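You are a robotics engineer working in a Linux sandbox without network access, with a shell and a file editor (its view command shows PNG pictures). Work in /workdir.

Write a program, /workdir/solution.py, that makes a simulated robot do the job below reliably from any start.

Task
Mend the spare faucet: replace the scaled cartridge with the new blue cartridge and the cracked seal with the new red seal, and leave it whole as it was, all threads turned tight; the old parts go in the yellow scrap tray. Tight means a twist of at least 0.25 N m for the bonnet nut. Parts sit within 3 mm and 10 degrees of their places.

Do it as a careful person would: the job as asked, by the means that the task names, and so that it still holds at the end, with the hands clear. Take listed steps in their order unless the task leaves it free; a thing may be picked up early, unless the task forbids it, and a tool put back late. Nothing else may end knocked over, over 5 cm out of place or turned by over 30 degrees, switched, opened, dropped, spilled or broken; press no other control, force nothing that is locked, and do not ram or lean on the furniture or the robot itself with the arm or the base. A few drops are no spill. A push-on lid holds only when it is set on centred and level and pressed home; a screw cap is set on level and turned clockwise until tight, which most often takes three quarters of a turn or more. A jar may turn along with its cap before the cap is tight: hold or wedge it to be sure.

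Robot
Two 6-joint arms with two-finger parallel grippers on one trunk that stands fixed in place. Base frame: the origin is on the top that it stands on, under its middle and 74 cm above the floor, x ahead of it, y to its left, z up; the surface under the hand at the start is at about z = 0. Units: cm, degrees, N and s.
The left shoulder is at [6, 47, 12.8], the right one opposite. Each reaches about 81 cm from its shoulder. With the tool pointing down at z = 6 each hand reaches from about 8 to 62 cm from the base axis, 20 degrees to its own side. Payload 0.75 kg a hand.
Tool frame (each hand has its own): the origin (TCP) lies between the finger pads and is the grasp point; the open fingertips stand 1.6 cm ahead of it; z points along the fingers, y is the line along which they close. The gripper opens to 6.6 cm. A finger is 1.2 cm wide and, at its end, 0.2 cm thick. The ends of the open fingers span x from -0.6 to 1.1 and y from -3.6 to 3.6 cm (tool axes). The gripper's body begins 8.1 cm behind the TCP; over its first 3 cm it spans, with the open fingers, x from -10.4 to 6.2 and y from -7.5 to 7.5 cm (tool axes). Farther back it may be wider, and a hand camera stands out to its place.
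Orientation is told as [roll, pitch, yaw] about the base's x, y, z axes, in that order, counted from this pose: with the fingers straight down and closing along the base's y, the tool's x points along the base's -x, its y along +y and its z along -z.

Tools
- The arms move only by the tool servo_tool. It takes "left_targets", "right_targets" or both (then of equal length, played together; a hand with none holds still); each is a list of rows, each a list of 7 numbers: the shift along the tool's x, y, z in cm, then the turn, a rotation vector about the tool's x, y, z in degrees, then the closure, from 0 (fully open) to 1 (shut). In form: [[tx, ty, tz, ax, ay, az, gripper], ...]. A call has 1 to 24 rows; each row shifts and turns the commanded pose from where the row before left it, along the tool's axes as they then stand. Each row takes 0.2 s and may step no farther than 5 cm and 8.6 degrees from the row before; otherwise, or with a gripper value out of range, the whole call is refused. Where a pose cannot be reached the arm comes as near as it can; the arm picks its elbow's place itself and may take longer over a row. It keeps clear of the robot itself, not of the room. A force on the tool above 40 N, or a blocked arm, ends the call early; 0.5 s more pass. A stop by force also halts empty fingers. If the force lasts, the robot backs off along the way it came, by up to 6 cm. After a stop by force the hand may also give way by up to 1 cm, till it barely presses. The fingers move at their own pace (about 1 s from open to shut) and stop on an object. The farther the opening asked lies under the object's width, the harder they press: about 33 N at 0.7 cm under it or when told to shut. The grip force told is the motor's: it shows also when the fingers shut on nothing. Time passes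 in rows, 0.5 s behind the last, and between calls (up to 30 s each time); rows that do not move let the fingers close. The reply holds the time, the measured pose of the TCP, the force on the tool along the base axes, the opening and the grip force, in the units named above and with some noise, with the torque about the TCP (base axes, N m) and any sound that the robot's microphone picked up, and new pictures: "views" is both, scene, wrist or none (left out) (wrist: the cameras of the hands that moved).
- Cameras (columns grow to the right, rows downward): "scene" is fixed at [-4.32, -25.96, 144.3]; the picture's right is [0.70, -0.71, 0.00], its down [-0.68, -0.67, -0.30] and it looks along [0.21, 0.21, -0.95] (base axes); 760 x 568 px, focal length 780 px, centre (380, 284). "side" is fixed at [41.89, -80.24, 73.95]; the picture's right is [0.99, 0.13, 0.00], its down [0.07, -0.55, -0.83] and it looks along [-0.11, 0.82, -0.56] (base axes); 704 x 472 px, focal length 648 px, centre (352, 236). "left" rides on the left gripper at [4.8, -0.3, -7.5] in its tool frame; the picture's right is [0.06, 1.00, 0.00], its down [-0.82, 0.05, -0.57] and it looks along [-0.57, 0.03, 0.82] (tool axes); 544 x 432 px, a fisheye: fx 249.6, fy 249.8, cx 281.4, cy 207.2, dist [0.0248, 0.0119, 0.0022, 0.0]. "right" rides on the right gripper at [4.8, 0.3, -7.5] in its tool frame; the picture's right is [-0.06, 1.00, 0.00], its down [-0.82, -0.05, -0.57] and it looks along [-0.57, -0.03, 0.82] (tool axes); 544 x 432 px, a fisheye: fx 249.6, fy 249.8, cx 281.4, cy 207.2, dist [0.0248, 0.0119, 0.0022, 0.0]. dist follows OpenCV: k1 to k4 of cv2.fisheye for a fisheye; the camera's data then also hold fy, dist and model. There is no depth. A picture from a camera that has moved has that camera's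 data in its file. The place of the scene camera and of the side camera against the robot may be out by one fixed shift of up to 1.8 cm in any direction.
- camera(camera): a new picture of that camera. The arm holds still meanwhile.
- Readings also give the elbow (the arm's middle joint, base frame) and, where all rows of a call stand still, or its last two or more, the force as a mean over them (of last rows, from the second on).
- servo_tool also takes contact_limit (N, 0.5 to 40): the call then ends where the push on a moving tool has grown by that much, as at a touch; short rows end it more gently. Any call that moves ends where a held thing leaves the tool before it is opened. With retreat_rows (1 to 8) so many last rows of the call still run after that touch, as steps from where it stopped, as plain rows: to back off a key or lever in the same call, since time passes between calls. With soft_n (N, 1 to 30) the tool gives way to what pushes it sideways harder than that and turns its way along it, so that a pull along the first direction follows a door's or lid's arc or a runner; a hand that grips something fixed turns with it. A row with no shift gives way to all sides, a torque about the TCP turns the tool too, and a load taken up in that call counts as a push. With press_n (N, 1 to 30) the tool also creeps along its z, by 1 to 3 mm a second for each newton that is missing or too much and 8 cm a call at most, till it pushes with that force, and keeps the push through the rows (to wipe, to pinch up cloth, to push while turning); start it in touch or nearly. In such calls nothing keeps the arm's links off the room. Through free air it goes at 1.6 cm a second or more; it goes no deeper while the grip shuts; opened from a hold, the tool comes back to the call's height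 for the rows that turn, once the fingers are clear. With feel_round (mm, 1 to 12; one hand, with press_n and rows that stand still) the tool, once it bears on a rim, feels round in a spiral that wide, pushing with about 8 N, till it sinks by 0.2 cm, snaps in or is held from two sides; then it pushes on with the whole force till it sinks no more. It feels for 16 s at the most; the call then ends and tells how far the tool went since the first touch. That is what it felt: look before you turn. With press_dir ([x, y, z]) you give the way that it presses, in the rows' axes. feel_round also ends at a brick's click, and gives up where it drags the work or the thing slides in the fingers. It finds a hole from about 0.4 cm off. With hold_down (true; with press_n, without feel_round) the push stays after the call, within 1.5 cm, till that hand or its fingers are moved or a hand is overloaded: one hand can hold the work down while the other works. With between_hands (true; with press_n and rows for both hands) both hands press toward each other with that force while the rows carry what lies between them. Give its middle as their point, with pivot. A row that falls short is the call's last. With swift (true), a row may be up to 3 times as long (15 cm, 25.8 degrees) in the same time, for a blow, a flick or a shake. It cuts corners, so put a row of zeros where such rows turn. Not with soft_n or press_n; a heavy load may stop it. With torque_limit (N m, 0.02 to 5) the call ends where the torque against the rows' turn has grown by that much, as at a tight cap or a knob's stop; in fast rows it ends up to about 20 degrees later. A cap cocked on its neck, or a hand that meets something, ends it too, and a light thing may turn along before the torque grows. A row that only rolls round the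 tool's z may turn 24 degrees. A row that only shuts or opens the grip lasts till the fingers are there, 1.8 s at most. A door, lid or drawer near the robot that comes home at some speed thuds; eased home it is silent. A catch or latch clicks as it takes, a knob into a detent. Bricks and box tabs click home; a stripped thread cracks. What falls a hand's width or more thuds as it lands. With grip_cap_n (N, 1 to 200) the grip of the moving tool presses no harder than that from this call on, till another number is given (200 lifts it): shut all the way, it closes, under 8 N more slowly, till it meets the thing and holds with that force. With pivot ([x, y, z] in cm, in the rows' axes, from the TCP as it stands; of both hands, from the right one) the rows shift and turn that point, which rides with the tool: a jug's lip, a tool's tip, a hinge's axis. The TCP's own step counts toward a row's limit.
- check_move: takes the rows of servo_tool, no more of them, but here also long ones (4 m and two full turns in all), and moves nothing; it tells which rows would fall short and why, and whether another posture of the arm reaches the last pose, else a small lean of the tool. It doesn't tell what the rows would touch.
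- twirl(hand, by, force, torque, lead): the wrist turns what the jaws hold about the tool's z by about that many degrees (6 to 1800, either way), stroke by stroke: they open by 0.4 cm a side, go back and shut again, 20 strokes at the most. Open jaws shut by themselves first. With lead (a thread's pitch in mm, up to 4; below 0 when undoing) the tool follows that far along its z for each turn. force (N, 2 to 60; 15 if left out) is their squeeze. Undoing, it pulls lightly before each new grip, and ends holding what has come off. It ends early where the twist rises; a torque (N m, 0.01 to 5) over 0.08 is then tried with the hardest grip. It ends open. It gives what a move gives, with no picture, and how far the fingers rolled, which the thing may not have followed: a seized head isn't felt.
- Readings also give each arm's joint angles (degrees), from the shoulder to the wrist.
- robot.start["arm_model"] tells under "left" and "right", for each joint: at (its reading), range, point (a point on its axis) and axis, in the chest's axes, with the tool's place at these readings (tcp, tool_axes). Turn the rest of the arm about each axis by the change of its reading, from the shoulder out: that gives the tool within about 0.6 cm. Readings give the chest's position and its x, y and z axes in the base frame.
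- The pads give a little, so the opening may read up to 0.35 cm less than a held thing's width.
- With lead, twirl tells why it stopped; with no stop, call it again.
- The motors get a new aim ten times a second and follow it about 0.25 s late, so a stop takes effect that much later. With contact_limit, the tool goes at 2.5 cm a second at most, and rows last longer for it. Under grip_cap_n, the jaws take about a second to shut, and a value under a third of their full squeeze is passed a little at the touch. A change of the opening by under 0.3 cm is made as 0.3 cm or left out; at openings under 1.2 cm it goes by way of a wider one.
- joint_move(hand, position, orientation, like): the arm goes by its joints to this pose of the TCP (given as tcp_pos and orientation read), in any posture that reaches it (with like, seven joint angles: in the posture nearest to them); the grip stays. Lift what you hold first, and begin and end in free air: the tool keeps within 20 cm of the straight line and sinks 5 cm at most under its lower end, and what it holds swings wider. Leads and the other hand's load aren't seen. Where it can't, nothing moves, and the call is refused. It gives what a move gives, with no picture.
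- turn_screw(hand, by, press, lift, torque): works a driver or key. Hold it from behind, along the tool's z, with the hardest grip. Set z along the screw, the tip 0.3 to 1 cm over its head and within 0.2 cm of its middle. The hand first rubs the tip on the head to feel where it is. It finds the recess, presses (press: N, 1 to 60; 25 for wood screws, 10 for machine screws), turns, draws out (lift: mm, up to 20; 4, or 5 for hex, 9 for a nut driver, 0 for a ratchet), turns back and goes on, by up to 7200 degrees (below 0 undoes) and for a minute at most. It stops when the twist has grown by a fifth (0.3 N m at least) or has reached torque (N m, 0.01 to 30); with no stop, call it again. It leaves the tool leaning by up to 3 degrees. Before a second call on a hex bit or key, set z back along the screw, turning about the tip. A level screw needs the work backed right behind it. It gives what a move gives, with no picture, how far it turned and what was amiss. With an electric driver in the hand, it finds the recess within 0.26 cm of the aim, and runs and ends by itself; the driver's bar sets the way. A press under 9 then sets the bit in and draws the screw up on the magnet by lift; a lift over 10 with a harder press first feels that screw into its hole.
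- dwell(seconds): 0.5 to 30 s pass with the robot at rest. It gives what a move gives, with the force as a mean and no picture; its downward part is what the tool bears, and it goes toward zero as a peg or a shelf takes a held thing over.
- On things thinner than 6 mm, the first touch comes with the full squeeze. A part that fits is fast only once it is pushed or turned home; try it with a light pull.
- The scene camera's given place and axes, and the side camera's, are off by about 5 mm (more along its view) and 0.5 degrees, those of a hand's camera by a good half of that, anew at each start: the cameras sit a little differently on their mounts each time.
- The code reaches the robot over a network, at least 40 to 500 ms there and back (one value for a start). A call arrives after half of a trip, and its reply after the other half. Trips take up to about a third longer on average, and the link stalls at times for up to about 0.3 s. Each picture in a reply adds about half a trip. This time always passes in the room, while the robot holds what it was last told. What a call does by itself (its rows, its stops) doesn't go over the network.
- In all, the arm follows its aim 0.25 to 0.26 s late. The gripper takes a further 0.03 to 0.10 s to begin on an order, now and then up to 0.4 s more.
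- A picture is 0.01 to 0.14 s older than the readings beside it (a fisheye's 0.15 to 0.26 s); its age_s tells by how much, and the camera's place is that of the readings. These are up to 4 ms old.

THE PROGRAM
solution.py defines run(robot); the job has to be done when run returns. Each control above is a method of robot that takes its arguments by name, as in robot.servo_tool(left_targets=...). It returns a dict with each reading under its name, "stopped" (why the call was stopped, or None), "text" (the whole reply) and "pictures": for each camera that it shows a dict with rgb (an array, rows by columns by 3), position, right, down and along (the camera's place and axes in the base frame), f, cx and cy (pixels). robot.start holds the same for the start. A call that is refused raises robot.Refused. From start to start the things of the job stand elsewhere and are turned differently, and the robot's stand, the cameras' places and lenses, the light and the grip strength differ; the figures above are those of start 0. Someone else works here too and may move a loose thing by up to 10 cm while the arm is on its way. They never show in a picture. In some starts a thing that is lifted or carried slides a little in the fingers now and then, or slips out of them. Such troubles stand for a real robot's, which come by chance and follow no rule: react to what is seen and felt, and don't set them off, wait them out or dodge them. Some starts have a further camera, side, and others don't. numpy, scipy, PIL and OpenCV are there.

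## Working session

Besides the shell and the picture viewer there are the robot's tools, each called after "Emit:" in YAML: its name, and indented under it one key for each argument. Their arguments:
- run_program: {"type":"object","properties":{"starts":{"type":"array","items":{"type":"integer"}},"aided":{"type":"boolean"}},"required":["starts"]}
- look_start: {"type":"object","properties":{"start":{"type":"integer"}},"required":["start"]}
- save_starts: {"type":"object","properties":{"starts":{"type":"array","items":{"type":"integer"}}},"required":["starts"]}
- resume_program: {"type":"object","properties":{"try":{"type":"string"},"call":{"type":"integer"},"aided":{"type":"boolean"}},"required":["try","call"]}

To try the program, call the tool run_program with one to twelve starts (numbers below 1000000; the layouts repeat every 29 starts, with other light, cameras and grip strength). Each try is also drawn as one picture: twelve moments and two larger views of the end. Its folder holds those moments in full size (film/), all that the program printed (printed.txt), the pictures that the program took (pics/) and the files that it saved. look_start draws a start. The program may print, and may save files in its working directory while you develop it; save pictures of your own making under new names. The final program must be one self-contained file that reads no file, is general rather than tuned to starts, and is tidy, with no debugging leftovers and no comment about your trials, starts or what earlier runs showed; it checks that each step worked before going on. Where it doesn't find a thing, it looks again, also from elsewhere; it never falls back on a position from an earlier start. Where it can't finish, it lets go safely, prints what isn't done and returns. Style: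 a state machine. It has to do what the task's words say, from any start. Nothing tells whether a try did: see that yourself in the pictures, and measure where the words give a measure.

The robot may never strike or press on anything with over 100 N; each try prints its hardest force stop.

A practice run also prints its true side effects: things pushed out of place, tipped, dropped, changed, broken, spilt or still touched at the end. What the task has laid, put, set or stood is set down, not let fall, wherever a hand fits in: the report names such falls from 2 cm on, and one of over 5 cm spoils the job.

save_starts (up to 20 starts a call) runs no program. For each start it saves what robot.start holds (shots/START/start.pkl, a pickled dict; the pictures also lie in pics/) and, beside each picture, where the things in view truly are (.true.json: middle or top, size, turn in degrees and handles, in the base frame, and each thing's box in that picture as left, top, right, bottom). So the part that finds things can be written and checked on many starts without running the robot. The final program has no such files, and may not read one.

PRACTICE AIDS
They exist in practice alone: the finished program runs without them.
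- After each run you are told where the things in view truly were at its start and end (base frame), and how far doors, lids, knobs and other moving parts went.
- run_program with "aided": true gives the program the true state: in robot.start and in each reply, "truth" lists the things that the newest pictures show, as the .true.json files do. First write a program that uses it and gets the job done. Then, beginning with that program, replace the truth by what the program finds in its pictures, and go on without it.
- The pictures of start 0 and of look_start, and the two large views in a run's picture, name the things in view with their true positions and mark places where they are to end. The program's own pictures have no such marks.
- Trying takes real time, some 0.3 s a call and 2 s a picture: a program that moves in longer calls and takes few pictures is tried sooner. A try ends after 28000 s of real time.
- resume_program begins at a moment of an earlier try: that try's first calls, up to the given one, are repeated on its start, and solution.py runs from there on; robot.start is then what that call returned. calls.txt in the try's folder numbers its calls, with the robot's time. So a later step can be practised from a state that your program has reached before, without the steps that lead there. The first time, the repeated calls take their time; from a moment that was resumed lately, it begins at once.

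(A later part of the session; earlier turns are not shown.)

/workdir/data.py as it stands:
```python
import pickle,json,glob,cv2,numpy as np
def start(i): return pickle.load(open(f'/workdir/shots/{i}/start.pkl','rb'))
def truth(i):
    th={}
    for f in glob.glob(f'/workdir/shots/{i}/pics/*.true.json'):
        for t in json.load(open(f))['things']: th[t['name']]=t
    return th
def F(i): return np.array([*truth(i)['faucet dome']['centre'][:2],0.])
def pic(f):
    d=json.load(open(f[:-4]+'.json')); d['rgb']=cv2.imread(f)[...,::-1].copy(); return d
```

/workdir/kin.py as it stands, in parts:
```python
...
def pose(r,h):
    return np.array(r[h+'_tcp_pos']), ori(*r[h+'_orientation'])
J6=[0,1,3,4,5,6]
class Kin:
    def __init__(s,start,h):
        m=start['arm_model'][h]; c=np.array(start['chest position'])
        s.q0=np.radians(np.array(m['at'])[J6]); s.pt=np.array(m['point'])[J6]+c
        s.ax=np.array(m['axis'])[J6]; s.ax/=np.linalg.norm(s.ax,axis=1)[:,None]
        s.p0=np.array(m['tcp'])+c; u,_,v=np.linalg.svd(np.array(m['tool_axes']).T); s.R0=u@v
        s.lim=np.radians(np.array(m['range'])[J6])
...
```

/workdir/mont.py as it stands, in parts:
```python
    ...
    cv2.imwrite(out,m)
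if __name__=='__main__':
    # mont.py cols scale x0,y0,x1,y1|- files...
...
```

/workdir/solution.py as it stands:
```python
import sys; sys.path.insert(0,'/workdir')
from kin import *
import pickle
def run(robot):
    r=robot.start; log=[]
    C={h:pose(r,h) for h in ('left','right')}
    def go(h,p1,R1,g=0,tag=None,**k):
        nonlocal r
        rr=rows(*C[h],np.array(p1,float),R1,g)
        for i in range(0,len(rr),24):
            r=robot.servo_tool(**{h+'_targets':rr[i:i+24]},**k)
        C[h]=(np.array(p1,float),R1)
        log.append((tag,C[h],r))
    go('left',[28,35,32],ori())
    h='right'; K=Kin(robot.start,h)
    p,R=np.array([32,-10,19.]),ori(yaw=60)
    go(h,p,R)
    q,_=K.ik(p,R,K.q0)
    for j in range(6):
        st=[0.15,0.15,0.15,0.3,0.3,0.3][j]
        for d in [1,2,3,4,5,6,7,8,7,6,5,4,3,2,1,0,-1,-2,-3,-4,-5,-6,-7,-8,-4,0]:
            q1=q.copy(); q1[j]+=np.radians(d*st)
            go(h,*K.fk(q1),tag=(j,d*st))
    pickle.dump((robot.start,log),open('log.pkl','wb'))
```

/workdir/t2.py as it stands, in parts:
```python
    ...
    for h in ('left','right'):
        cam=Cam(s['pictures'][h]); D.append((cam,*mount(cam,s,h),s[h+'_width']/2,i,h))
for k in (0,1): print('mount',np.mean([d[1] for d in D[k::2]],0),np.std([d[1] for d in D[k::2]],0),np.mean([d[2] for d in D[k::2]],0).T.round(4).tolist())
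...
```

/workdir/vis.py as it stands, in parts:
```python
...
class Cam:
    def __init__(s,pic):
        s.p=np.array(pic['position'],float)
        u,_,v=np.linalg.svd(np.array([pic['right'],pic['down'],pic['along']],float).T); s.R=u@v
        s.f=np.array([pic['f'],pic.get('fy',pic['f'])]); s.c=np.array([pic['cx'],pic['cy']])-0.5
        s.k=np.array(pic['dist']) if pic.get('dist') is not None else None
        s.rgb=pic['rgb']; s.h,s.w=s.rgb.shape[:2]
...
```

```bash
cd /workdir
mkdir -p src; cat > src/a_base.py <<'EOF'
import cv2
import numpy as np

UP = np.array([0.0, 0.0, 1.0])
FULL_OPEN = 6.6


# ---------------------------------------------------------------- geometry

def rot(v):
    return cv2.Rodrigues(np.asarray(v, float))[0]


def rot_vector(R):
    return cv2.Rodrigues(np.ascontiguousarray(R))[0].ravel()


def rot_z(degrees):
    return rot(UP * np.radians(degrees))


def nearest_rotation(M):
    u, _, v = np.linalg.svd(M)
    return u @ v


def unit(v):
    return v / (np.linalg.norm(v, axis=-1, keepdims=True) + 1e-9)


def wrap(degrees, period=360):
    return (degrees + period / 2) % period - period / 2


def bearing(v):
    return np.degrees(np.arctan2(v[1], v[0]))


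def attitude(heading, lean=0.0):
    """Tool axes: fingers down, their tips swung by `lean` toward `heading`, the jaws closing level."""
    return rot_z(heading) @ rot([0, -np.radians(lean), 0]) @ np.diag([-1.0, 1.0, -1.0])


def read_pose(reply, side):
    roll, pitch, yaw = np.radians(reply[side + "_orientation"])
    R = rot([0, 0, yaw]) @ rot([0, pitch, 0]) @ rot([roll, 0, 0]) @ attitude(0)
    return np.array(reply[side + "_tcp_pos"], float), R


def sample(image, uv):
    """Bilinear values of a picture at pixel positions of any shape; zero outside it."""
    flat = uv.reshape(-1, 2)
    grid = np.zeros((-(-max(len(flat), 1) // 1024) * 1024, 2), np.float32)
    grid[:len(flat)] = np.clip(flat, -9, 9999)
    out = cv2.remap(image, grid.reshape(-1, 1024, 2), None, cv2.INTER_LINEAR)
    return out.reshape(-1, *image.shape[2:])[:len(flat)].reshape(*uv.shape[:-1], *image.shape[2:])


class Kinematics:
    """The arm's six turning joints, as robot.start describes them."""
    JOINTS = [0, 1, 3, 4, 5, 6]

    def __init__(self, start, side):
        model = start["arm_model"][side]
        chest = np.array(start["chest position"])
        self.home = np.radians(model["at"])[self.JOINTS]
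        self.limits = np.radians(model["range"])[self.JOINTS]
        self.points = np.array(model["point"])[self.JOINTS] + chest
        self.axes = unit(np.array(model["axis"])[self.JOINTS])
        self.tcp = np.array(model["tcp"]) + chest
        self.tool = nearest_rotation(np.array(model["tool_axes"]).T)

    def forward(self, q):
        """The tool's position, its axes and its Jacobian."""
        R, t, axes, points = np.eye(3), np.zeros(3), np.empty((6, 3)), np.empty((6, 3))
        for i in range(6):
            axes[i], points[i] = R @ self.axes[i], R @ self.points[i] + t
            R = R @ rot(self.axes[i] * (q[i] - self.home[i]))
            t = points[i] - R @ self.points[i]
        p = R @ self.tcp + t
        return p, R @ self.tool, np.vstack([np.cross(axes, p - points).T, axes.T])

    def inverse(self, p, R, q):
        """Joint angles near q for a pose, and by how much they miss it."""
        q = np.array(q, float)
        for _ in range(30):
            p_now, R_now, J = self.forward(q)
            miss = np.r_[p - p_now, 20 * rot_vector(R @ R_now.T)]
            if np.abs(miss).max() < 2e-3:
                break
            J[3:] *= 20
            step = np.linalg.solve(J.T @ J + 0.3 * np.eye(6), J.T @ miss)
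            q += step * min(1.0, 0.4 / np.abs(step).max())
            q[2] = max(q[2], np.radians(14))
        return q, np.linalg.norm(miss)


class View:
    """One picture with its camera: position p and axes R (right, down, along)."""

    def __init__(self, picture):
        self.p = np.array(picture["position"], float)
        self.R = nearest_rotation(np.array([picture["right"], picture["down"], picture["along"]], float).T)
        self.focal = np.array([picture["f"], picture.get("fy", picture["f"])])
        self.centre = np.array([picture["cx"], picture["cy"]]) - 0.5
        self.dist = picture.get("dist")
        self.rgb = np.asarray(picture["rgb"], np.float32)
        self.soft = cv2.GaussianBlur(self.rgb, (0, 0), 1.0)
        red, green, blue = cv2.split(self.soft)
        self.value = np.maximum(np.maximum(red, green), blue)
        self.warmth = (red - blue) / (red + blue + 20)
        level = np.percentile(self.value[::6, ::6], 85)
        dark = (self.value < 22) | ((self.value < 0.3 * level) & (self.warmth < 0.25))
        self.lit = 1 - cv2.dilate(dark.astype(np.uint8), np.ones((5, 5), np.uint8)).astype(np.float32)

    def _bend(self, angle):
        k, a = self.dist, angle * angle
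        return 1 + a * (k[0] + a * (k[1] + a * (k[2] + a * k[3])))

    def project(self, points):
        X = (points - self.p) @ self.R
        if self.dist is None:
            return X[..., :2] / np.maximum(X[..., 2:], 1e-3) * self.focal + self.centre
        radius = np.hypot(X[..., 0], X[..., 1]) + 1e-9
        angle = np.arctan2(radius, X[..., 2])
        return X[..., :2] * (angle * self._bend(angle) / radius)[..., None] * self.focal + self.centre

    def rays(self, uv):
        m = (np.asarray(uv, float) - self.centre) / self.focal
        if self.dist is None:
            return unit(np.concatenate([m, np.ones_like(m[..., :1])], -1)) @ self.R.T
        radius = np.linalg.norm(m, axis=-1, keepdims=True) + 1e-9
        angle = radius
        for _ in range(6):
            angle = radius / self._bend(angle)
        return np.concatenate([m * np.sin(angle) / radius, np.cos(angle)], -1) @ self.R.T

    def at_height(self, uv, z):
        d = self.rays(uv)
        return self.p + d * (z - self.p[2]) / d[..., 2:]

    def edge_frame(self, points, tangents, outward):
        """Pixels of edge points, their outward normals in the picture, and pixels per cm of shift."""
        uv = self.project(points)
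        slope = np.stack([self.project(points + 1e-3 * e) - uv for e in np.eye(3)], -1) * 1e3
        along = unit(np.einsum("nij,nj->ni", slope, tangents))
        normal = np.c_[along[:, 1], -along[:, 0]]
        normal *= np.where(np.einsum("ni,nij,nj->n", normal, slope, outward) < 0, -1, 1)[:, None]
        return uv, normal, np.einsum("ni,nij->nj", normal, slope)


def profiles(image, uv, normal, steps):
    return sample(image, uv[:, None] + steps[None, :, None] * normal[:, None])


def peak_centre(strength, steps):
    """Where along each profile its strongest rise lies, to a fraction of a pixel."""
    top = np.maximum(strength - 0.4 * strength.max(1, keepdims=True), 0) * (strength > 0)
    return (top * steps).sum(1) / (top.sum(1) + 1e-6)
EOF
cat > src/b_board.py <<'EOF'


# ---------------------------------------------------------------- the board as a landmark
# The work frame has its origin on the table under the faucet's axis, x away from the spout.
# Boxes are (x from, x to, y from, y to, top).

BOARD = (-11.5, 15.5, -29.0, 29.0, 0.9)
SLAB = (-9.93, 6.93, -7.43, 7.43, 3.65)
TRAY = (3.0, 13.0, 14.0, 27.0, 3.4)
COLUMN = (-2.8, 2.8, -2.8, 2.8, 14.0)
SPOUT = (-10.0, 0.0, -1.3, 1.3, 9.5)


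def box_rim(box, spacing):
    """Points along a box's top edges, with their outward normals."""
    x0, x1, y0, y1, top = box
    corners = np.array([[x0, y0, top], [x1, y0, top], [x1, y1, top], [x0, y1, top]])
    points, normals = [], []
    for a, b in zip(corners, np.roll(corners, -1, 0)):
        length = np.linalg.norm(b - a)
        t = np.linspace(0.6, length - 0.6, int(length / spacing))[:, None] / length
        points.append(a + t * (b - a))
        normals.append(np.tile(np.cross(b - a, UP) / length, (len(t), 1)))
    return np.vstack(points), np.vstack(normals)


BOARD_RIM, SLAB_RIM = box_rim(BOARD, 0.6), box_rim(SLAB, 0.35)


def hidden_by(box, points, eye, foot=0.0, margin=0.4):
    ray = eye - points
    ray = np.where(np.abs(ray) < 1e-6, 1e-6, ray)
    a = (np.array([box[0] - margin, box[2] - margin, foot]) - points) / ray
    b = (np.array([box[1] + margin, box[3] + margin, box[4] + margin / 2]) - points) / ray
    enter, leave = np.minimum(a, b).max(-1), np.maximum(a, b).min(-1)
    return (enter < leave) & (leave > 0)


def landmark_edges(eye):
    """Edges seen from `eye`: points, normals that leave the wood, and 0 for the board's outline,
    1 for the slab against the wood, 2 for the slab's top against its own side."""
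    points, normals = BOARD_RIM[0].copy(), BOARD_RIM[1]
    points[((eye - points) * normals).sum(1) > 0, 2] = 0
    seen = ~hidden_by(SLAB, points, eye) & ~hidden_by(TRAY, points, eye)
    top, out = SLAB_RIM
    facing = ((eye - top) * out).sum(1) / (eye[2] - SLAB[4])
    behind = top + (top - eye) * (SLAB[4] - BOARD[4]) / (eye[2] - SLAB[4])
    clear = ((facing < -0.02) & (behind[:, 0] > BOARD[0] + 0.4)) | (facing > 0.15)
    kind = np.r_[np.zeros(seen.sum()), np.where(facing[clear] > 0, 2, 1)]
    points, normals = np.vstack([points[seen], top[clear]]), np.vstack([normals[seen], -out[clear]])
    free = ~hidden_by(COLUMN, points, eye, 0, 0.2) & ~hidden_by(SPOUT, points, eye, 4, 0.2)
    return points[free], normals[free], kind[free]


def turn_toward_landmarks(view, span):
    """Turns the view, by up to `span` degrees about each axis, till the wood's outline fits."""
    points, normals, kind = landmark_edges(view.p)
    points, normals = points[kind < 2][::3], normals[kind < 2][::3]
    uv, normal, _ = view.edge_frame(points, np.cross(normals, UP), normals)
    slope = np.stack([view.project(points - 1e-3 * np.cross(e, points - view.p)) - uv for e in np.eye(3)], -1) * 1e3
    angles = np.radians(np.arange(-span, span + 0.1, 1.5))
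    turns = np.stack(np.meshgrid(angles, angles, angles), -1).reshape(-1, 3)
    moved = uv + (turns @ slope.reshape(-1, 3).T).reshape(len(turns), -1, 2)
    maps = np.dstack([view.warmth, view.lit])
    inner, outer = sample(maps, moved - 6 * normal), sample(maps, moved + 6 * normal)
    score = (np.clip(inner[..., 0] - outer[..., 0], -0.15, 0.15) * inner[..., 1] * outer[..., 1]).sum(1)
    view.R = rot(turns[score.argmax()]) @ view.R


def find_landmarks(view, uv, normal, kind, reach):
    """How far along its normal each edge is seen from its pixel, and whether it is seen at all."""
    steps = np.arange(-reach - 5, reach + 5.1)
    warmth, lit = profiles(view.warmth, uv, normal, steps), profiles(view.lit, uv, normal, steps) > 0.99
    shade = -0.4 * np.log(profiles(view.soft, uv, normal, steps)[..., 2] + 15)
    level = np.where(kind[:, None] == 2, shade, warmth)
    lit |= (kind[:, None] == 2) & lit[:, -1:]
    drop = (level[:, 3:-7] + level[:, 2:-8] - level[:, 7:-3] - level[:, 8:-2]) / 2
    drop *= lit[:, 1:-9] & lit[:, 5:-5] & lit[:, 9:-1]
    best = (np.minimum(drop, 0.25) + 0.2 * drop - 0.02 * np.abs(steps[5:-5]) / reach).argmax(1)
    offset = steps[5:-5][best]
    fine = np.arange(-5, 5.1, 0.5)
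    colour = profiles(view.rgb, uv + offset[:, None] * normal, normal, fine)
    ground = colour[:, -3:, 0].sum(1) / (colour[:, -3:, 2].sum(1) + 1)
    level = np.where(kind[:, None] == 0, colour[..., 0] - ground[:, None] * colour[..., 2], -colour[..., 2])
    offset = offset + peak_centre((level[:, :-2] - level[:, 2:]) * np.exp(-fine[1:-1] ** 2 / 32), fine[1:-1])
    return offset, drop[np.arange(len(drop)), best] > 0.06


def fit_landmarks(view, spread, reaches):
    """Corrects the view's pose by the landmarks. `spread` is the covariance of the pose as it was given.
    Returns the correction, what the picture tells about it (inverse covariance) and how many points fit."""
    p0, R0, prior = view.p.copy(), view.R.copy(), np.linalg.inv(spread)
    doubt = np.degrees(np.sqrt(np.diag(spread)[3:].max()))
    if doubt > 2.2:
        turn_toward_landmarks(view, 10.5)
    for reach in reaches:
        points, normals, kind = landmark_edges(view.p)
        uv, normal, gain = view.edge_frame(points, np.cross(normals, UP), normals)
        offset, seen = find_landmarks(view, uv, normal, kind, reach)
        points, normal, gain, kind = points[seen], normal[seen], gain[seen], kind[seen]
        found = uv[seen] + offset[seen, None] * normal
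        J = np.c_[-gain, np.cross(gain, points - view.p)]
        for scale in reach / np.array([2.0, 3.0, 4.0]):
            miss = ((found - view.project(points)) * normal).sum(1)
            weight = np.where(kind == 0, 0.3, 0.15) / (1 + (miss / max(scale, 1.0)) ** 2) ** 2
            told = J.T @ (J * weight[:, None])
            change = np.r_[view.p - p0, rot_vector(view.R @ R0.T)]
            step = np.linalg.solve(told + prior, J.T @ (weight * miss) - prior @ change)
            view.p, view.R = view.p + step[:3], rot(step[3:]) @ view.R
    view.dbg = dict(found=found, normal=normal, miss=miss, kind=kind, points=points)  # DEV
    return change + step, told, int((np.abs(miss) < 1.2).sum())


# One finger's corners in the tool frame, y counted outward from its pad: back, tip, tip, pad's edge.
FINGER = np.array([[1.108, 1.6, -0.501], [0.876, 0.0, 1.614], [-0.161, 0.0, 1.617], [-0.722, 0.052, -1.141]])


def fit_mount(view, width):
    """Shifts a view given in the tool frame till the fingers' outline fits; returns how well they were seen."""
    points, tangents, outward = [], [], []
    for sign in (-1, 1):
        corner = (FINGER + [0, width / 2, 0]) * [1, sign, 1]
        for a, b, t, out in ((1, 0, np.linspace(0.12, 1, 14), [1, 0, 1]), (1, 2, np.linspace(0.2, 0.8, 8), [0, -sign, 0]),
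                             (2, 3, np.linspace(0.08, 1, 14), [0, -sign, 0])):
            points.append(corner[a] + t[:, None] * (corner[b] - corner[a]))
            tangents.append(np.tile(corner[b] - corner[a], (len(t), 1)))
            outward.append(np.tile(out, (len(t), 1)))
    edges = np.vstack(points), np.vstack(tangents), np.vstack(outward)
    uv, normal, gain = view.edge_frame(*edges)
    span = np.arange(-0.8, 0.81, 0.08)
    shifts = np.stack(np.meshgrid(span, span, span[::2]), -1).reshape(-1, 3)
    slope = np.stack([view.project(edges[0] - 1e-3 * e) - uv for e in np.eye(3)], -1) * 1e3
    moved = uv + (shifts @ slope.reshape(-1, 3).T).reshape(len(shifts), -1, 2)
    level = np.log(view.value + 15)
    inner = sample(level, moved - 2.5 * normal)
    score = np.clip(sample(level, moved + 2.5 * normal) - inner, -0.3, 0.7).sum(1) - 0.5 * inner.sum(1)
    view.p = view.p + shifts[score.argmax()]
    steps = np.arange(-4, 4.1, 0.5)
    for scale in (2.0, 0.8, 0.8):
        uv, normal, gain = view.edge_frame(*edges)
        grey = profiles(view.rgb, uv, normal, steps).mean(-1)
        miss = peak_centre(grey[:, 2:] - grey[:, :-2], steps[1:-1])
        weight = np.clip((grey[:, -3:] - grey[:, :3]).mean(1) / 25, 0, 1) ** 2 / (1 + (miss / scale) ** 2)
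        view.p = view.p - np.linalg.solve(gain.T @ (gain * weight[:, None]) + np.eye(3), gain.T @ (weight * miss))
    return weight.mean()
EOF
cat > src/d_arm.py <<'EOF'


# ---------------------------------------------------------------- one arm

class Trouble(Exception):
    """A step did not work out."""


class Arm:
    """Moves one hand in the work frame. It keeps an estimate of how the true pose differs from
    the one read (an offset for each joint and one for the shoulder), renewed by each picture."""
    FRICTION = np.radians([0.15, 0.7, 0.35, 0.22, 0.2, 0.3])
    PLAY = np.radians([0.2, 0.3, 0.3, 0.7, 0.7, 1.2])

    def __init__(self, robot, side, origin, turn):
        self.robot, self.side, self.origin, self.turn = robot, side, origin, turn
        self.kin = Kinematics(robot.start, side)
        self.shoulder = (self.kin.points[1] - origin) @ turn
        self.sign = 1 if side == "left" else -1
        self.error = np.zeros(9)
        self.doubt = np.diag(np.r_[np.radians([1.0, 0.7, 0.7, 2.5, 2.5, 2.5]), 2.0, 2.0, 0.5] ** 2)
        self.preload = np.zeros(6)
        self.closure = 0.0
        self.eye = None
        self.q = None
        self._read(robot.start)
        self.seen_at = self.q

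    def _read(self, reply):
        self.reply = reply
        rough = np.radians(reply[self.side + "_joint angles"])[Kinematics.JOINTS]
        self.q = self.kin.inverse(*read_pose(reply, self.side), rough)[0]
        self.width = reply[self.side + "_width"]

    def pose(self):
        p, R, _ = self.kin.forward(self.q + self.error[:6])
        return (p + self.error[6:] - self.origin) @ self.turn, self.turn.T @ R

    def solve(self, p, R, near):
        q, miss = self.kin.inverse(self.turn @ p + self.origin - self.error[6:], self.turn @ R, near + self.error[:6])
        return q - self.error[:6], miss

    def call(self, name, **arguments):
        self._read(getattr(self.robot, name)(**arguments))
        LOG.append((name, self.side, arguments, self.reply, self.pose(), self.preload.copy()))  # DEV
        return self.reply

    def path(self, poses, step, swing=8.0):
        """Joint angles along straight lines through the poses, one set for each row."""
        (p, R), q, out = self.pose(), self.q, []
        for p_to, R_to in poses:
            turn = rot_vector(R.T @ R_to)
            count = int(np.ceil(max(np.linalg.norm(p_to - p) / step, np.degrees(np.linalg.norm(turn)) / swing, 1)))
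            for t in np.arange(1, count + 1) / count:
                q, miss = self.solve(p + t * (p_to - p), R @ rot(t * turn), q)
                out.append(q)
            p, R = np.asarray(p_to, float), R_to
        if miss > 1.0:
            raise Trouble("the %s hand does not reach %s" % (self.side, np.round(p, 1)))
        return out

    def follow(self, joints, still=0, **options):
        """Runs through joint angles, aiming past each by what the joint's friction holds back."""
        q_from, load = self.q, self.preload
        p, R, _ = self.kin.forward(q_from + load)
        rows, last, loads = [], q_from, load.copy()
        for q in joints:
            moving = np.abs(q - last) > np.radians(0.04)
            loads = np.where(moving, np.sign(q - last) * self.FRICTION, loads)
            last = np.where(moving, q, last)
            p_to, R_to, _ = self.kin.forward(last + loads)
            turn = rot_vector(R.T @ R_to)
            parts = int(max(np.linalg.norm(p_to - p) / 4.95, np.degrees(np.linalg.norm(turn)) / 8.55)) + 1
            for k in range(parts):
                shift = (p_to - p) @ R @ rot(turn * k / parts) / parts
                rows.append([float(v) for v in (*shift, *np.degrees(turn / parts), self.closure)])
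            p, R = p_to, R_to
        rows += [[0.0] * 6 + [self.closure]] * still
        views = options.pop("views", None)
        for k in range(0, len(rows), 24):
            shown = {"views": views} if views and k + 24 >= len(rows) else {}
            if self.call("servo_tool", **{self.side + "_targets": rows[k:k + 24]}, **options, **shown)["stopped"]:
                self.preload = np.zeros(6)
                return False
        LOG.append(("aim", self.side, q_from, load, last, loads, self.q))  # DEV
        self.preload = np.clip(last + loads - self.q, -self.FRICTION, self.FRICTION)
        return True

    def move(self, *poses, step=4.0, look=False, **options):
        """Goes through the poses; with look it returns a view from the last one, else whether it got there."""
        if look:
            options.update(still=2, views="wrist")
        arrived = self.follow(self.path(poses, step, 7.5), **options)
        return self.look(self.reply["pictures"].get(self.side) if "pictures" in self.reply else None) if look else arrived

    def look(self, picture=None):
        """A view in the work frame, whose landmarks have renewed the arm's error."""
        picture = picture or self.robot.camera(camera=self.side)["pictures"][self.side]
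        view = View(picture)
        if self.eye is None:
            p, R = read_pose(self.reply, self.side)
            view.p, view.R = (view.p - p) @ R, R.T @ view.R
            quality = fit_mount(view, self.width)
            self.eye = view.p, view.R
            print("mount", self.side, view.p, quality)  # DEV
        travel = np.abs(self.q - self.seen_at)
        drift = np.r_[np.minimum(travel, self.PLAY) + 0.02 * travel + np.radians(0.05), [0.02 + 0.2 * travel[:3].max()] * 3]
        self.doubt, self.seen_at = self.doubt + np.diag(drift ** 2), self.q
        p, R = self.pose()
        view.p, view.R = p + R @ self.eye[0], R @ self.eye[1]
        J = self.kin.forward(self.q + self.error[:6])[2]
        shift, turn = self.turn.T @ J[:3], self.turn.T @ J[3:]
        A = np.block([[shift + np.cross(turn.T, view.p - p).T, self.turn.T], [turn, np.zeros((3, 3))]])
        spread = A @ self.doubt @ A.T
        change, told, count = fit_landmarks(view, spread, (12, 6, 3))
        self.error = self.error + self.doubt @ A.T @ np.linalg.solve(spread, change)
        self.doubt = np.linalg.inv(np.linalg.inv(self.doubt) + A.T @ told @ A)
        print("  look", self.side, count, "change", change[:3], np.degrees(change[3:]), "err", np.degrees(self.error[:6]), self.error[6:])  # DEV
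        LOG.append(("look", self.side, picture, self.reply, view.p, view.R, self.pose(), self.eye, self.q, told))  # DEV
        return view

    def settle(self, p, R, tolerance=0.08, depth=0.15, tries=5):
        """Corrects the pose by small steps, sparing the joints that stick most."""
        for _ in range(tries):
            p_now, R_now = self.pose()
            miss = np.r_[p - p_now, rot_vector(R @ R_now.T)]
            scale = np.array([tolerance, tolerance, depth, *np.radians([1.0, 1.0, 1.5])])
            print("  settle", miss[:3], np.degrees(miss[3:]))  # DEV
            if np.all(np.abs(miss) <= scale):
                return True
            J = self.kin.forward(self.q + self.error[:6])[2]
            J = np.vstack([self.turn.T @ J[:3], self.turn.T @ J[3:]]) / scale[:, None]
            best = None
            for used in ([0, 2, 3, 4, 5], range(6)):
                step = np.zeros(6)
                step[used] = np.linalg.lstsq(J[:, used], miss / scale, rcond=None)[0]
                if best is None and np.abs(J @ step - miss / scale).max() < 0.6:
                    best = step
            self.follow([self.q + best])
        return False

    def grip(self, width, **options):
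        self.closure = float(np.clip(1 - width / FULL_OPEN, 0, 1))
        self.call("servo_tool", **{self.side + "_targets": [[0.0] * 6 + [self.closure]]}, **options)
        return self.width
EOF
cat > dev_head.py <<'EOF'
import pickle, time, traceback  # DEV
LOG = []  # DEV
np.set_printoptions(precision=2, suppress=True, linewidth=200)  # DEV
def note(tag, arm, text=False):  # DEV
    p, R = arm.pose(); r = arm.reply; s = arm.side  # DEV
    print("==", tag, "t", r["t"], "real %d" % (time.time() - T0), s, p, "z", R[:, 2], "w", arm.width, r[s + "_grip_force"], "F", r[s + "_wrist_force"], r[s + "_ft_torque"], "q", np.degrees(arm.q).round(), r["stopped"])  # DEV
    if text: print("   TEXT", [l for l in r["text"].split("\n") if not l.startswith(("left_", "right_", "chest", "t:"))])  # DEV
    LOG.append(("note", tag))  # DEV
T0 = time.time()  # DEV
def dump(robot):  # DEV
    pickle.dump((robot.start, LOG), open("log.pkl", "wb"))  # DEV
EOF
cat > build.py <<'EOF'
import sys,glob,re
# build.py dev <extra file> | final
mode=sys.argv[1]; parts=[open(f).read() for f in sorted(glob.glob('/workdir/src/*.py'))]
if mode!='final':
    parts.insert(1,open('/workdir/dev_head.py').read())
    for f in sys.argv[2:]: parts.append('\n\n'+open(f).read())
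src=''.join(parts)
if mode=='final': src=''.join(l for l in src.splitlines(True) if '# DEV' not in l)
compile(src,'solution.py','exec')
open('/workdir/solution.py' if mode!='lib' else '/workdir/lib.py','w').write(src)
EOF
cat > exp1.py <<'EOF'
def show_truth(r, F):
    for t in r.get("truth") or []:
        if "centre" in t and any(k in t["name"] for k in ("dome", "lever", "nut", "seal", "cartridge")):
            print("     T", t["name"], np.array(t["centre"]) - F, t["size"], t["yaw"], t["tilt"], t["foot_top_z"])

def run(robot):
    try:
        explore(robot)
    except Exception:
        traceback.print_exc(file=__import__("sys").stdout)
    dump(robot)

def explore(robot):
    print("clock", time.strftime("%T"))
    F = np.array([*[t for t in robot.start["truth"] if t["name"] == "faucet dome"][0]["centre"][:2], 0.0])
    arms = {s: Arm(robot, s, F, np.eye(3)) for s in ("left", "right")}
    a, b = (arms["left"], arms["right"]) if F[1] >= 0 else (arms["right"], arms["left"])
    s = a.sign
    V = lambda *v: np.array(v, float)
    a.look(robot.start["pictures"][a.side])
    b.move((V(22, -s * 36, 28) - F, attitude(0)))
    def reach(p, R, tag):
        a.move((p, R), look=True, step=3); a.settle(p, R); note(tag, a); show_truth(a.reply, F)
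    def park(p, R, tag, over):
        a.move((V(p[0], p[1], over), R), (p + 2 * UP, R), look=True); a.settle(p + 2 * UP, R, 0.2, 0.2)
        a.move((p - 0.1 * UP, R), step=0.7); note(tag + " down", a); a.grip(6.6)
        a.move((p - 4 * R[:, 2], R), look=True); note(tag + " parked", a); show_truth(a.reply, F)
    R = attitude(0, 20); G = V(0, 0, 16.1)
    reach(G - 4 * R[:, 2], R, "over lever")
    reach(G, R, "at lever")
    a.grip(0); note("lever gripped", a)
    a.move((G + 1.0 * UP, R), step=0.5); note("lever pulled 1", a)
    a.move((G + 3.0 * UP, R), step=0.7, look=True); note("lever pulled", a); show_truth(a.reply, F)
    park(V(-5, s * 17, 0.9 + 1.5), R, "lever", 19)
    head = bearing(-a.shoulder)
    def undo(z, tag):
        R = attitude(head); G = V(0, 0, z)
        Rl = attitude(head, 15)
        a.move((V(*a.pose()[0][:2], 19), Rl)); reach(V(0, 0, 18.5), Rl, "over " + tag)
        a.move((G + 2 * UP, attitude(head, 5))); reach(G, R, "at " + tag)
        a.grip(0); note(tag + " gripped", a); w = a.width
        a.move((G + 0.8 * UP, R), step=0.4, look=True); note(tag + " tugged", a); show_truth(a.reply, F)
        a.move((G, R), step=0.4)
        for k in range(2):
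            a.call("twirl", hand=a.side, by=-900, force=30, lead=-2.0); a.preload[:] = 0; note(tag + " twirled", a, True)
            a.closure = 1 - a.width / 6.6 if a.reply[a.side + "_grip_force"] < 3 else 1.0
            r = robot.camera(camera=a.side); a.look(r["pictures"][a.side]); show_truth(r, F)
            if a.closure == 1.0: break
        a.grip(6.6)
        reach(G, Rl, "regrip " + tag); a.grip(0); note(tag + " gripped", a)
        a.move((G + 7 * UP, Rl), step=1, look=True); note(tag + " lifted", a); show_truth(a.reply, F)
        return Rl
    Rl = undo(13.4, "dome")
    park(V(-16, s * 8, 13.4 - 9.9), Rl, "dome", 20)
    a.move((V(*a.pose()[0][:2], 19), Rl), (V(0, 0, 19), Rl), look=True); show_truth(a.reply, F)
    nut = [t for t in a.reply["truth"] if "nut" in t["name"]][0]; foot, top = nut["foot_top_z"]
    Rl = undo(top - 0.2, "nut")
    park(V(-1, s * 12, 0.9 + top - 0.2 - foot), Rl, "nut", 20)
    a.move((V(*a.pose()[0][:2], 19), Rl))
    for p, R in ((V(0, 0, 18), Rl), (V(0, s * 2, 14.5), attitude(-s * 90, 25)), (V(-1.5, 0, 15), attitude(0, 20))):
        a.move((p, R), look=True); note("view", a); show_truth(a.reply, F)
    print("clock", time.strftime("%T"))
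EOF
cat > fake.py <<'EOF'
"""Kinematic stand-in for dry runs: catches crashes, unreachable poses and bad rows."""
import numpy as np, sys, json, importlib.util
from scipy.spatial.transform import Rotation as Rot
import data
class Refused(Exception): pass
class Fake:
    Refused=Refused
    def __init__(s,i,L):
        s.L=L; s.start=data.start(i); s.start['truth']=list(data.truth(i).values())+[dict(name='bonnet nut',centre=[0,0,0],size=0,yaw=0,tilt=0,foot_top_z=[10.3,13.3])]
        s.kin={h:L.Kinematics(s.start,h) for h in ('left','right')}; s.q={h:s.kin[h].home.copy() for h in s.kin}
        s.c={h:L.read_pose(s.start,h) for h in s.kin}; s.w={h:6.6 for h in s.kin}; s.t=0; s.n=0; s.pics=0
    def rep(s,views=None):
        r=dict(s.start); r['t']=round(s.t,1); s.n+=1
        for h in s.kin:
            p,R,_=s.kin[h].forward(s.q[h]); r[h+'_tcp_pos']=list(p); r[h+'_orientation']=list(Rot.from_matrix(R@np.diag([-1,1,-1])).as_euler('xyz',degrees=True))
            r[h+'_joint angles']=list(np.degrees(np.insert(s.q[h],2,0))); r[h+'_width']=s.w[h]
        r['pictures']={h:dict(p,rgb=np.full_like(p['rgb'],100)) for h,p in s.start['pictures'].items()} if views else {}
        s.pics+=bool(views); return r
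    def servo_tool(s,left_targets=None,right_targets=None,views=None,**k):
        for h,rows in (('left',left_targets),('right',right_targets)):
            if rows is None: continue
            assert 1<=len(rows)<=24; json.dumps([rows,k]); p,R=s.c[h]
            for r in rows:
                assert np.linalg.norm(r[:3])<=5 and np.linalg.norm(r[3:6])<=(24 if r[3]==r[4]==0 else 8.6) and 0<=r[6]<=1,r
                p=p+R@np.array(r[:3]); R=R@s.L.rot(np.radians(r[3:6])); s.q[h],m=s.kin[h].inverse(p,R,s.q[h]); s.w[h]=6.6*(1-r[6])
                lim=s.kin[h].limits
                if m>0.3 or (s.q[h]<lim[:,0]).any() or (s.q[h]>lim[:,1]).any(): print('!!! short',h,round(m,2),p.round(1),np.degrees(s.q[h]).round())
            s.c[h]=p,R
        s.t+=0.2*len(left_targets or right_targets)+0.6; return s.rep(views)
    def camera(s,camera): s.t+=0.2; return s.rep(True)
    def twirl(s,**k): s.t+=15; return s.rep()
def load():
    sp=importlib.util.spec_from_file_location('sol','/workdir/solution.py'); L=importlib.util.module_from_spec(sp); sp.loader.exec_module(L)
    L.Arm.FRICTION=np.zeros(6); L.dump=lambda r:None; return L
if __name__=='__main__':
    for i in sys.argv[1:]:
        L=load(); f=Fake(int(i),L); L.run(f); print('@@',i,'t',f.t,'calls',f.n,'pics',f.pics)
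EOF
python3 build.py dev exp1.py && time python3 fake.py 5 2 3 17 2>&1 | grep -E '!!!|@@|Error|File|Trouble|mount' | head -30
```

```text
mount left [ 4.99 -0.34 -7.66] 0.9267962677359907
@@ 5 t 99.19999999999997 calls 49 pics 25
mount right [ 4.72  0.24 -7.16] 0.873715452060944
@@ 2 t 99.19999999999997 calls 49 pics 25
mount left [ 4.63 -0.5  -7.82] 0.9219108200057085
@@ 3 t 98.8 calls 49 pics 25
mount left [ 4.59 -0.2  -7.41] 0.9477192526158633
@@ 17 t 98.79999999999998 calls 49 pics 25
real	0m3.708s
user	0m6.305s
sys	0m0.814s
```

```bash
cd /workdir; sed -i 's/V(-5, s \* 17, 0.9 + 1.5)/V(-2, s * 18, 0.9 + 1.5)/; s/V(-16, s \* 8, 13.4 - 9.9)/V(-17, s * 11, 13.4 - 9.9)/; s/V(-1, s \* 12, 0.9 + top - 0.2 - foot)/V(-17, s * 21, top - 0.2 - foot)/' exp1.py; python3 build.py lib; python3 build.py dev exp1.py; python3 fake.py 5 15 3 17 2>&1 | grep -E '!!!|@@|Error|File|Trouble' | head; python3 -c "
from lib import *; import data, time
class R: pass
for i in (3,5,8,9,15,17):
    r=R(); r.start=data.start(i)
    for s in ('left','right'):
        a=Arm(r,s,data.F(i)+[1.5,-1.5,0],np.eye(3)); t=time.time(); a.look(r.start['pictures'][s]); t=time.time()-t
print(t)
" | grep -v mount
```

```text
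@@ 5 t 101.0 calls 49 pics 25
@@ 15 t 100.8 calls 49 pics 25
@@ 3 t 100.99999999999999 calls 49 pics 25
@@ 17 t 100.99999999999999 calls 49 pics 25
  look left 293 change [ 0.89 -1.69 -0.03] [-0.68 -2.4  -0.92] err [ 0.27 -0.07 -0.16 -1.47 -1.85 -1.08] [ 0.57 -1.56  0.04]
  look right 284 change [ 0.45 -1.09  0.48] [ 5.11  0.37 -1.26] err [-0.57 -0.39 -0.32  3.18 -3.57  2.09] [ 0.31 -1.78 -0.  ]
  look left 295 change [ 1.4  -1.19  0.11] [0.5  1.08 0.44] err [-0.19  0.1   0.02  0.73  0.86  0.49] [ 1.48 -1.26  0.09]
  look right 251 change [ 1.62 -1.39 -0.18] [-2.79 -1.86 -1.8 ] err [-0.27  0.03  0.07 -3.27  1.42  0.19] [ 1.02 -0.88  0.04]
  look left 308 change [1.61 0.07 0.54] [ 0.12  2.94 -5.91] err [ 0.41 -0.05 -0.06  2.54  1.71 -4.68] [ 2.51 -0.36  0.23]
  look right 284 change [ 1.11 -0.91 -0.29] [-1.74 -3.6  -1.25] err [-0.03 -0.03 -0.01 -4.33 -0.23 -0.45] [ 0.32 -0.61 -0.01]
  look left 293 change [ 0.9  -1.76 -0.08] [-0.58 -1.84 -0.59] err [ 0.2  -0.   -0.09 -1.42 -1.33 -0.92] [ 0.62 -1.61  0.02]
  look right 235 change [ 0.69 -2.84  0.49] [1.65 2.2  3.22] err [-0.07 -0.24 -0.1   2.88  0.02 -2.28] [ 1.21 -2.73  0.07]
  look left 250 change [ 1.17 -1.95 -0.29] [ 1.71 -4.1  -1.3 ] err [ 0.48  0.03 -0.1  -4.39 -1.33 -1.97] [ 0.47 -2.25  0.03]
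  look right 141 change [ 1.27 -2.08 -0.19] [-2.23  0.19  0.08] err [-0.03  0.16  0.1  -2.36 -0.07 -0.84] [ 1.19 -1.58 -0.08]
  look left 287 change [ 0.75 -1.59  0.09] [-2.35 -0.89 -0.12] err [ 0.   -0.09 -0.16  0.42 -2.23  0.05] [ 0.6  -1.17  0.02]
  look right 257 change [ 1.04 -1.85  0.37] [ 1.28  1.83 -2.1 ] err [-0.71 -0.16 -0.07  2.41  0.04  2.24] [ 1.05 -1.96  0.05]
0.029944181442260742
```

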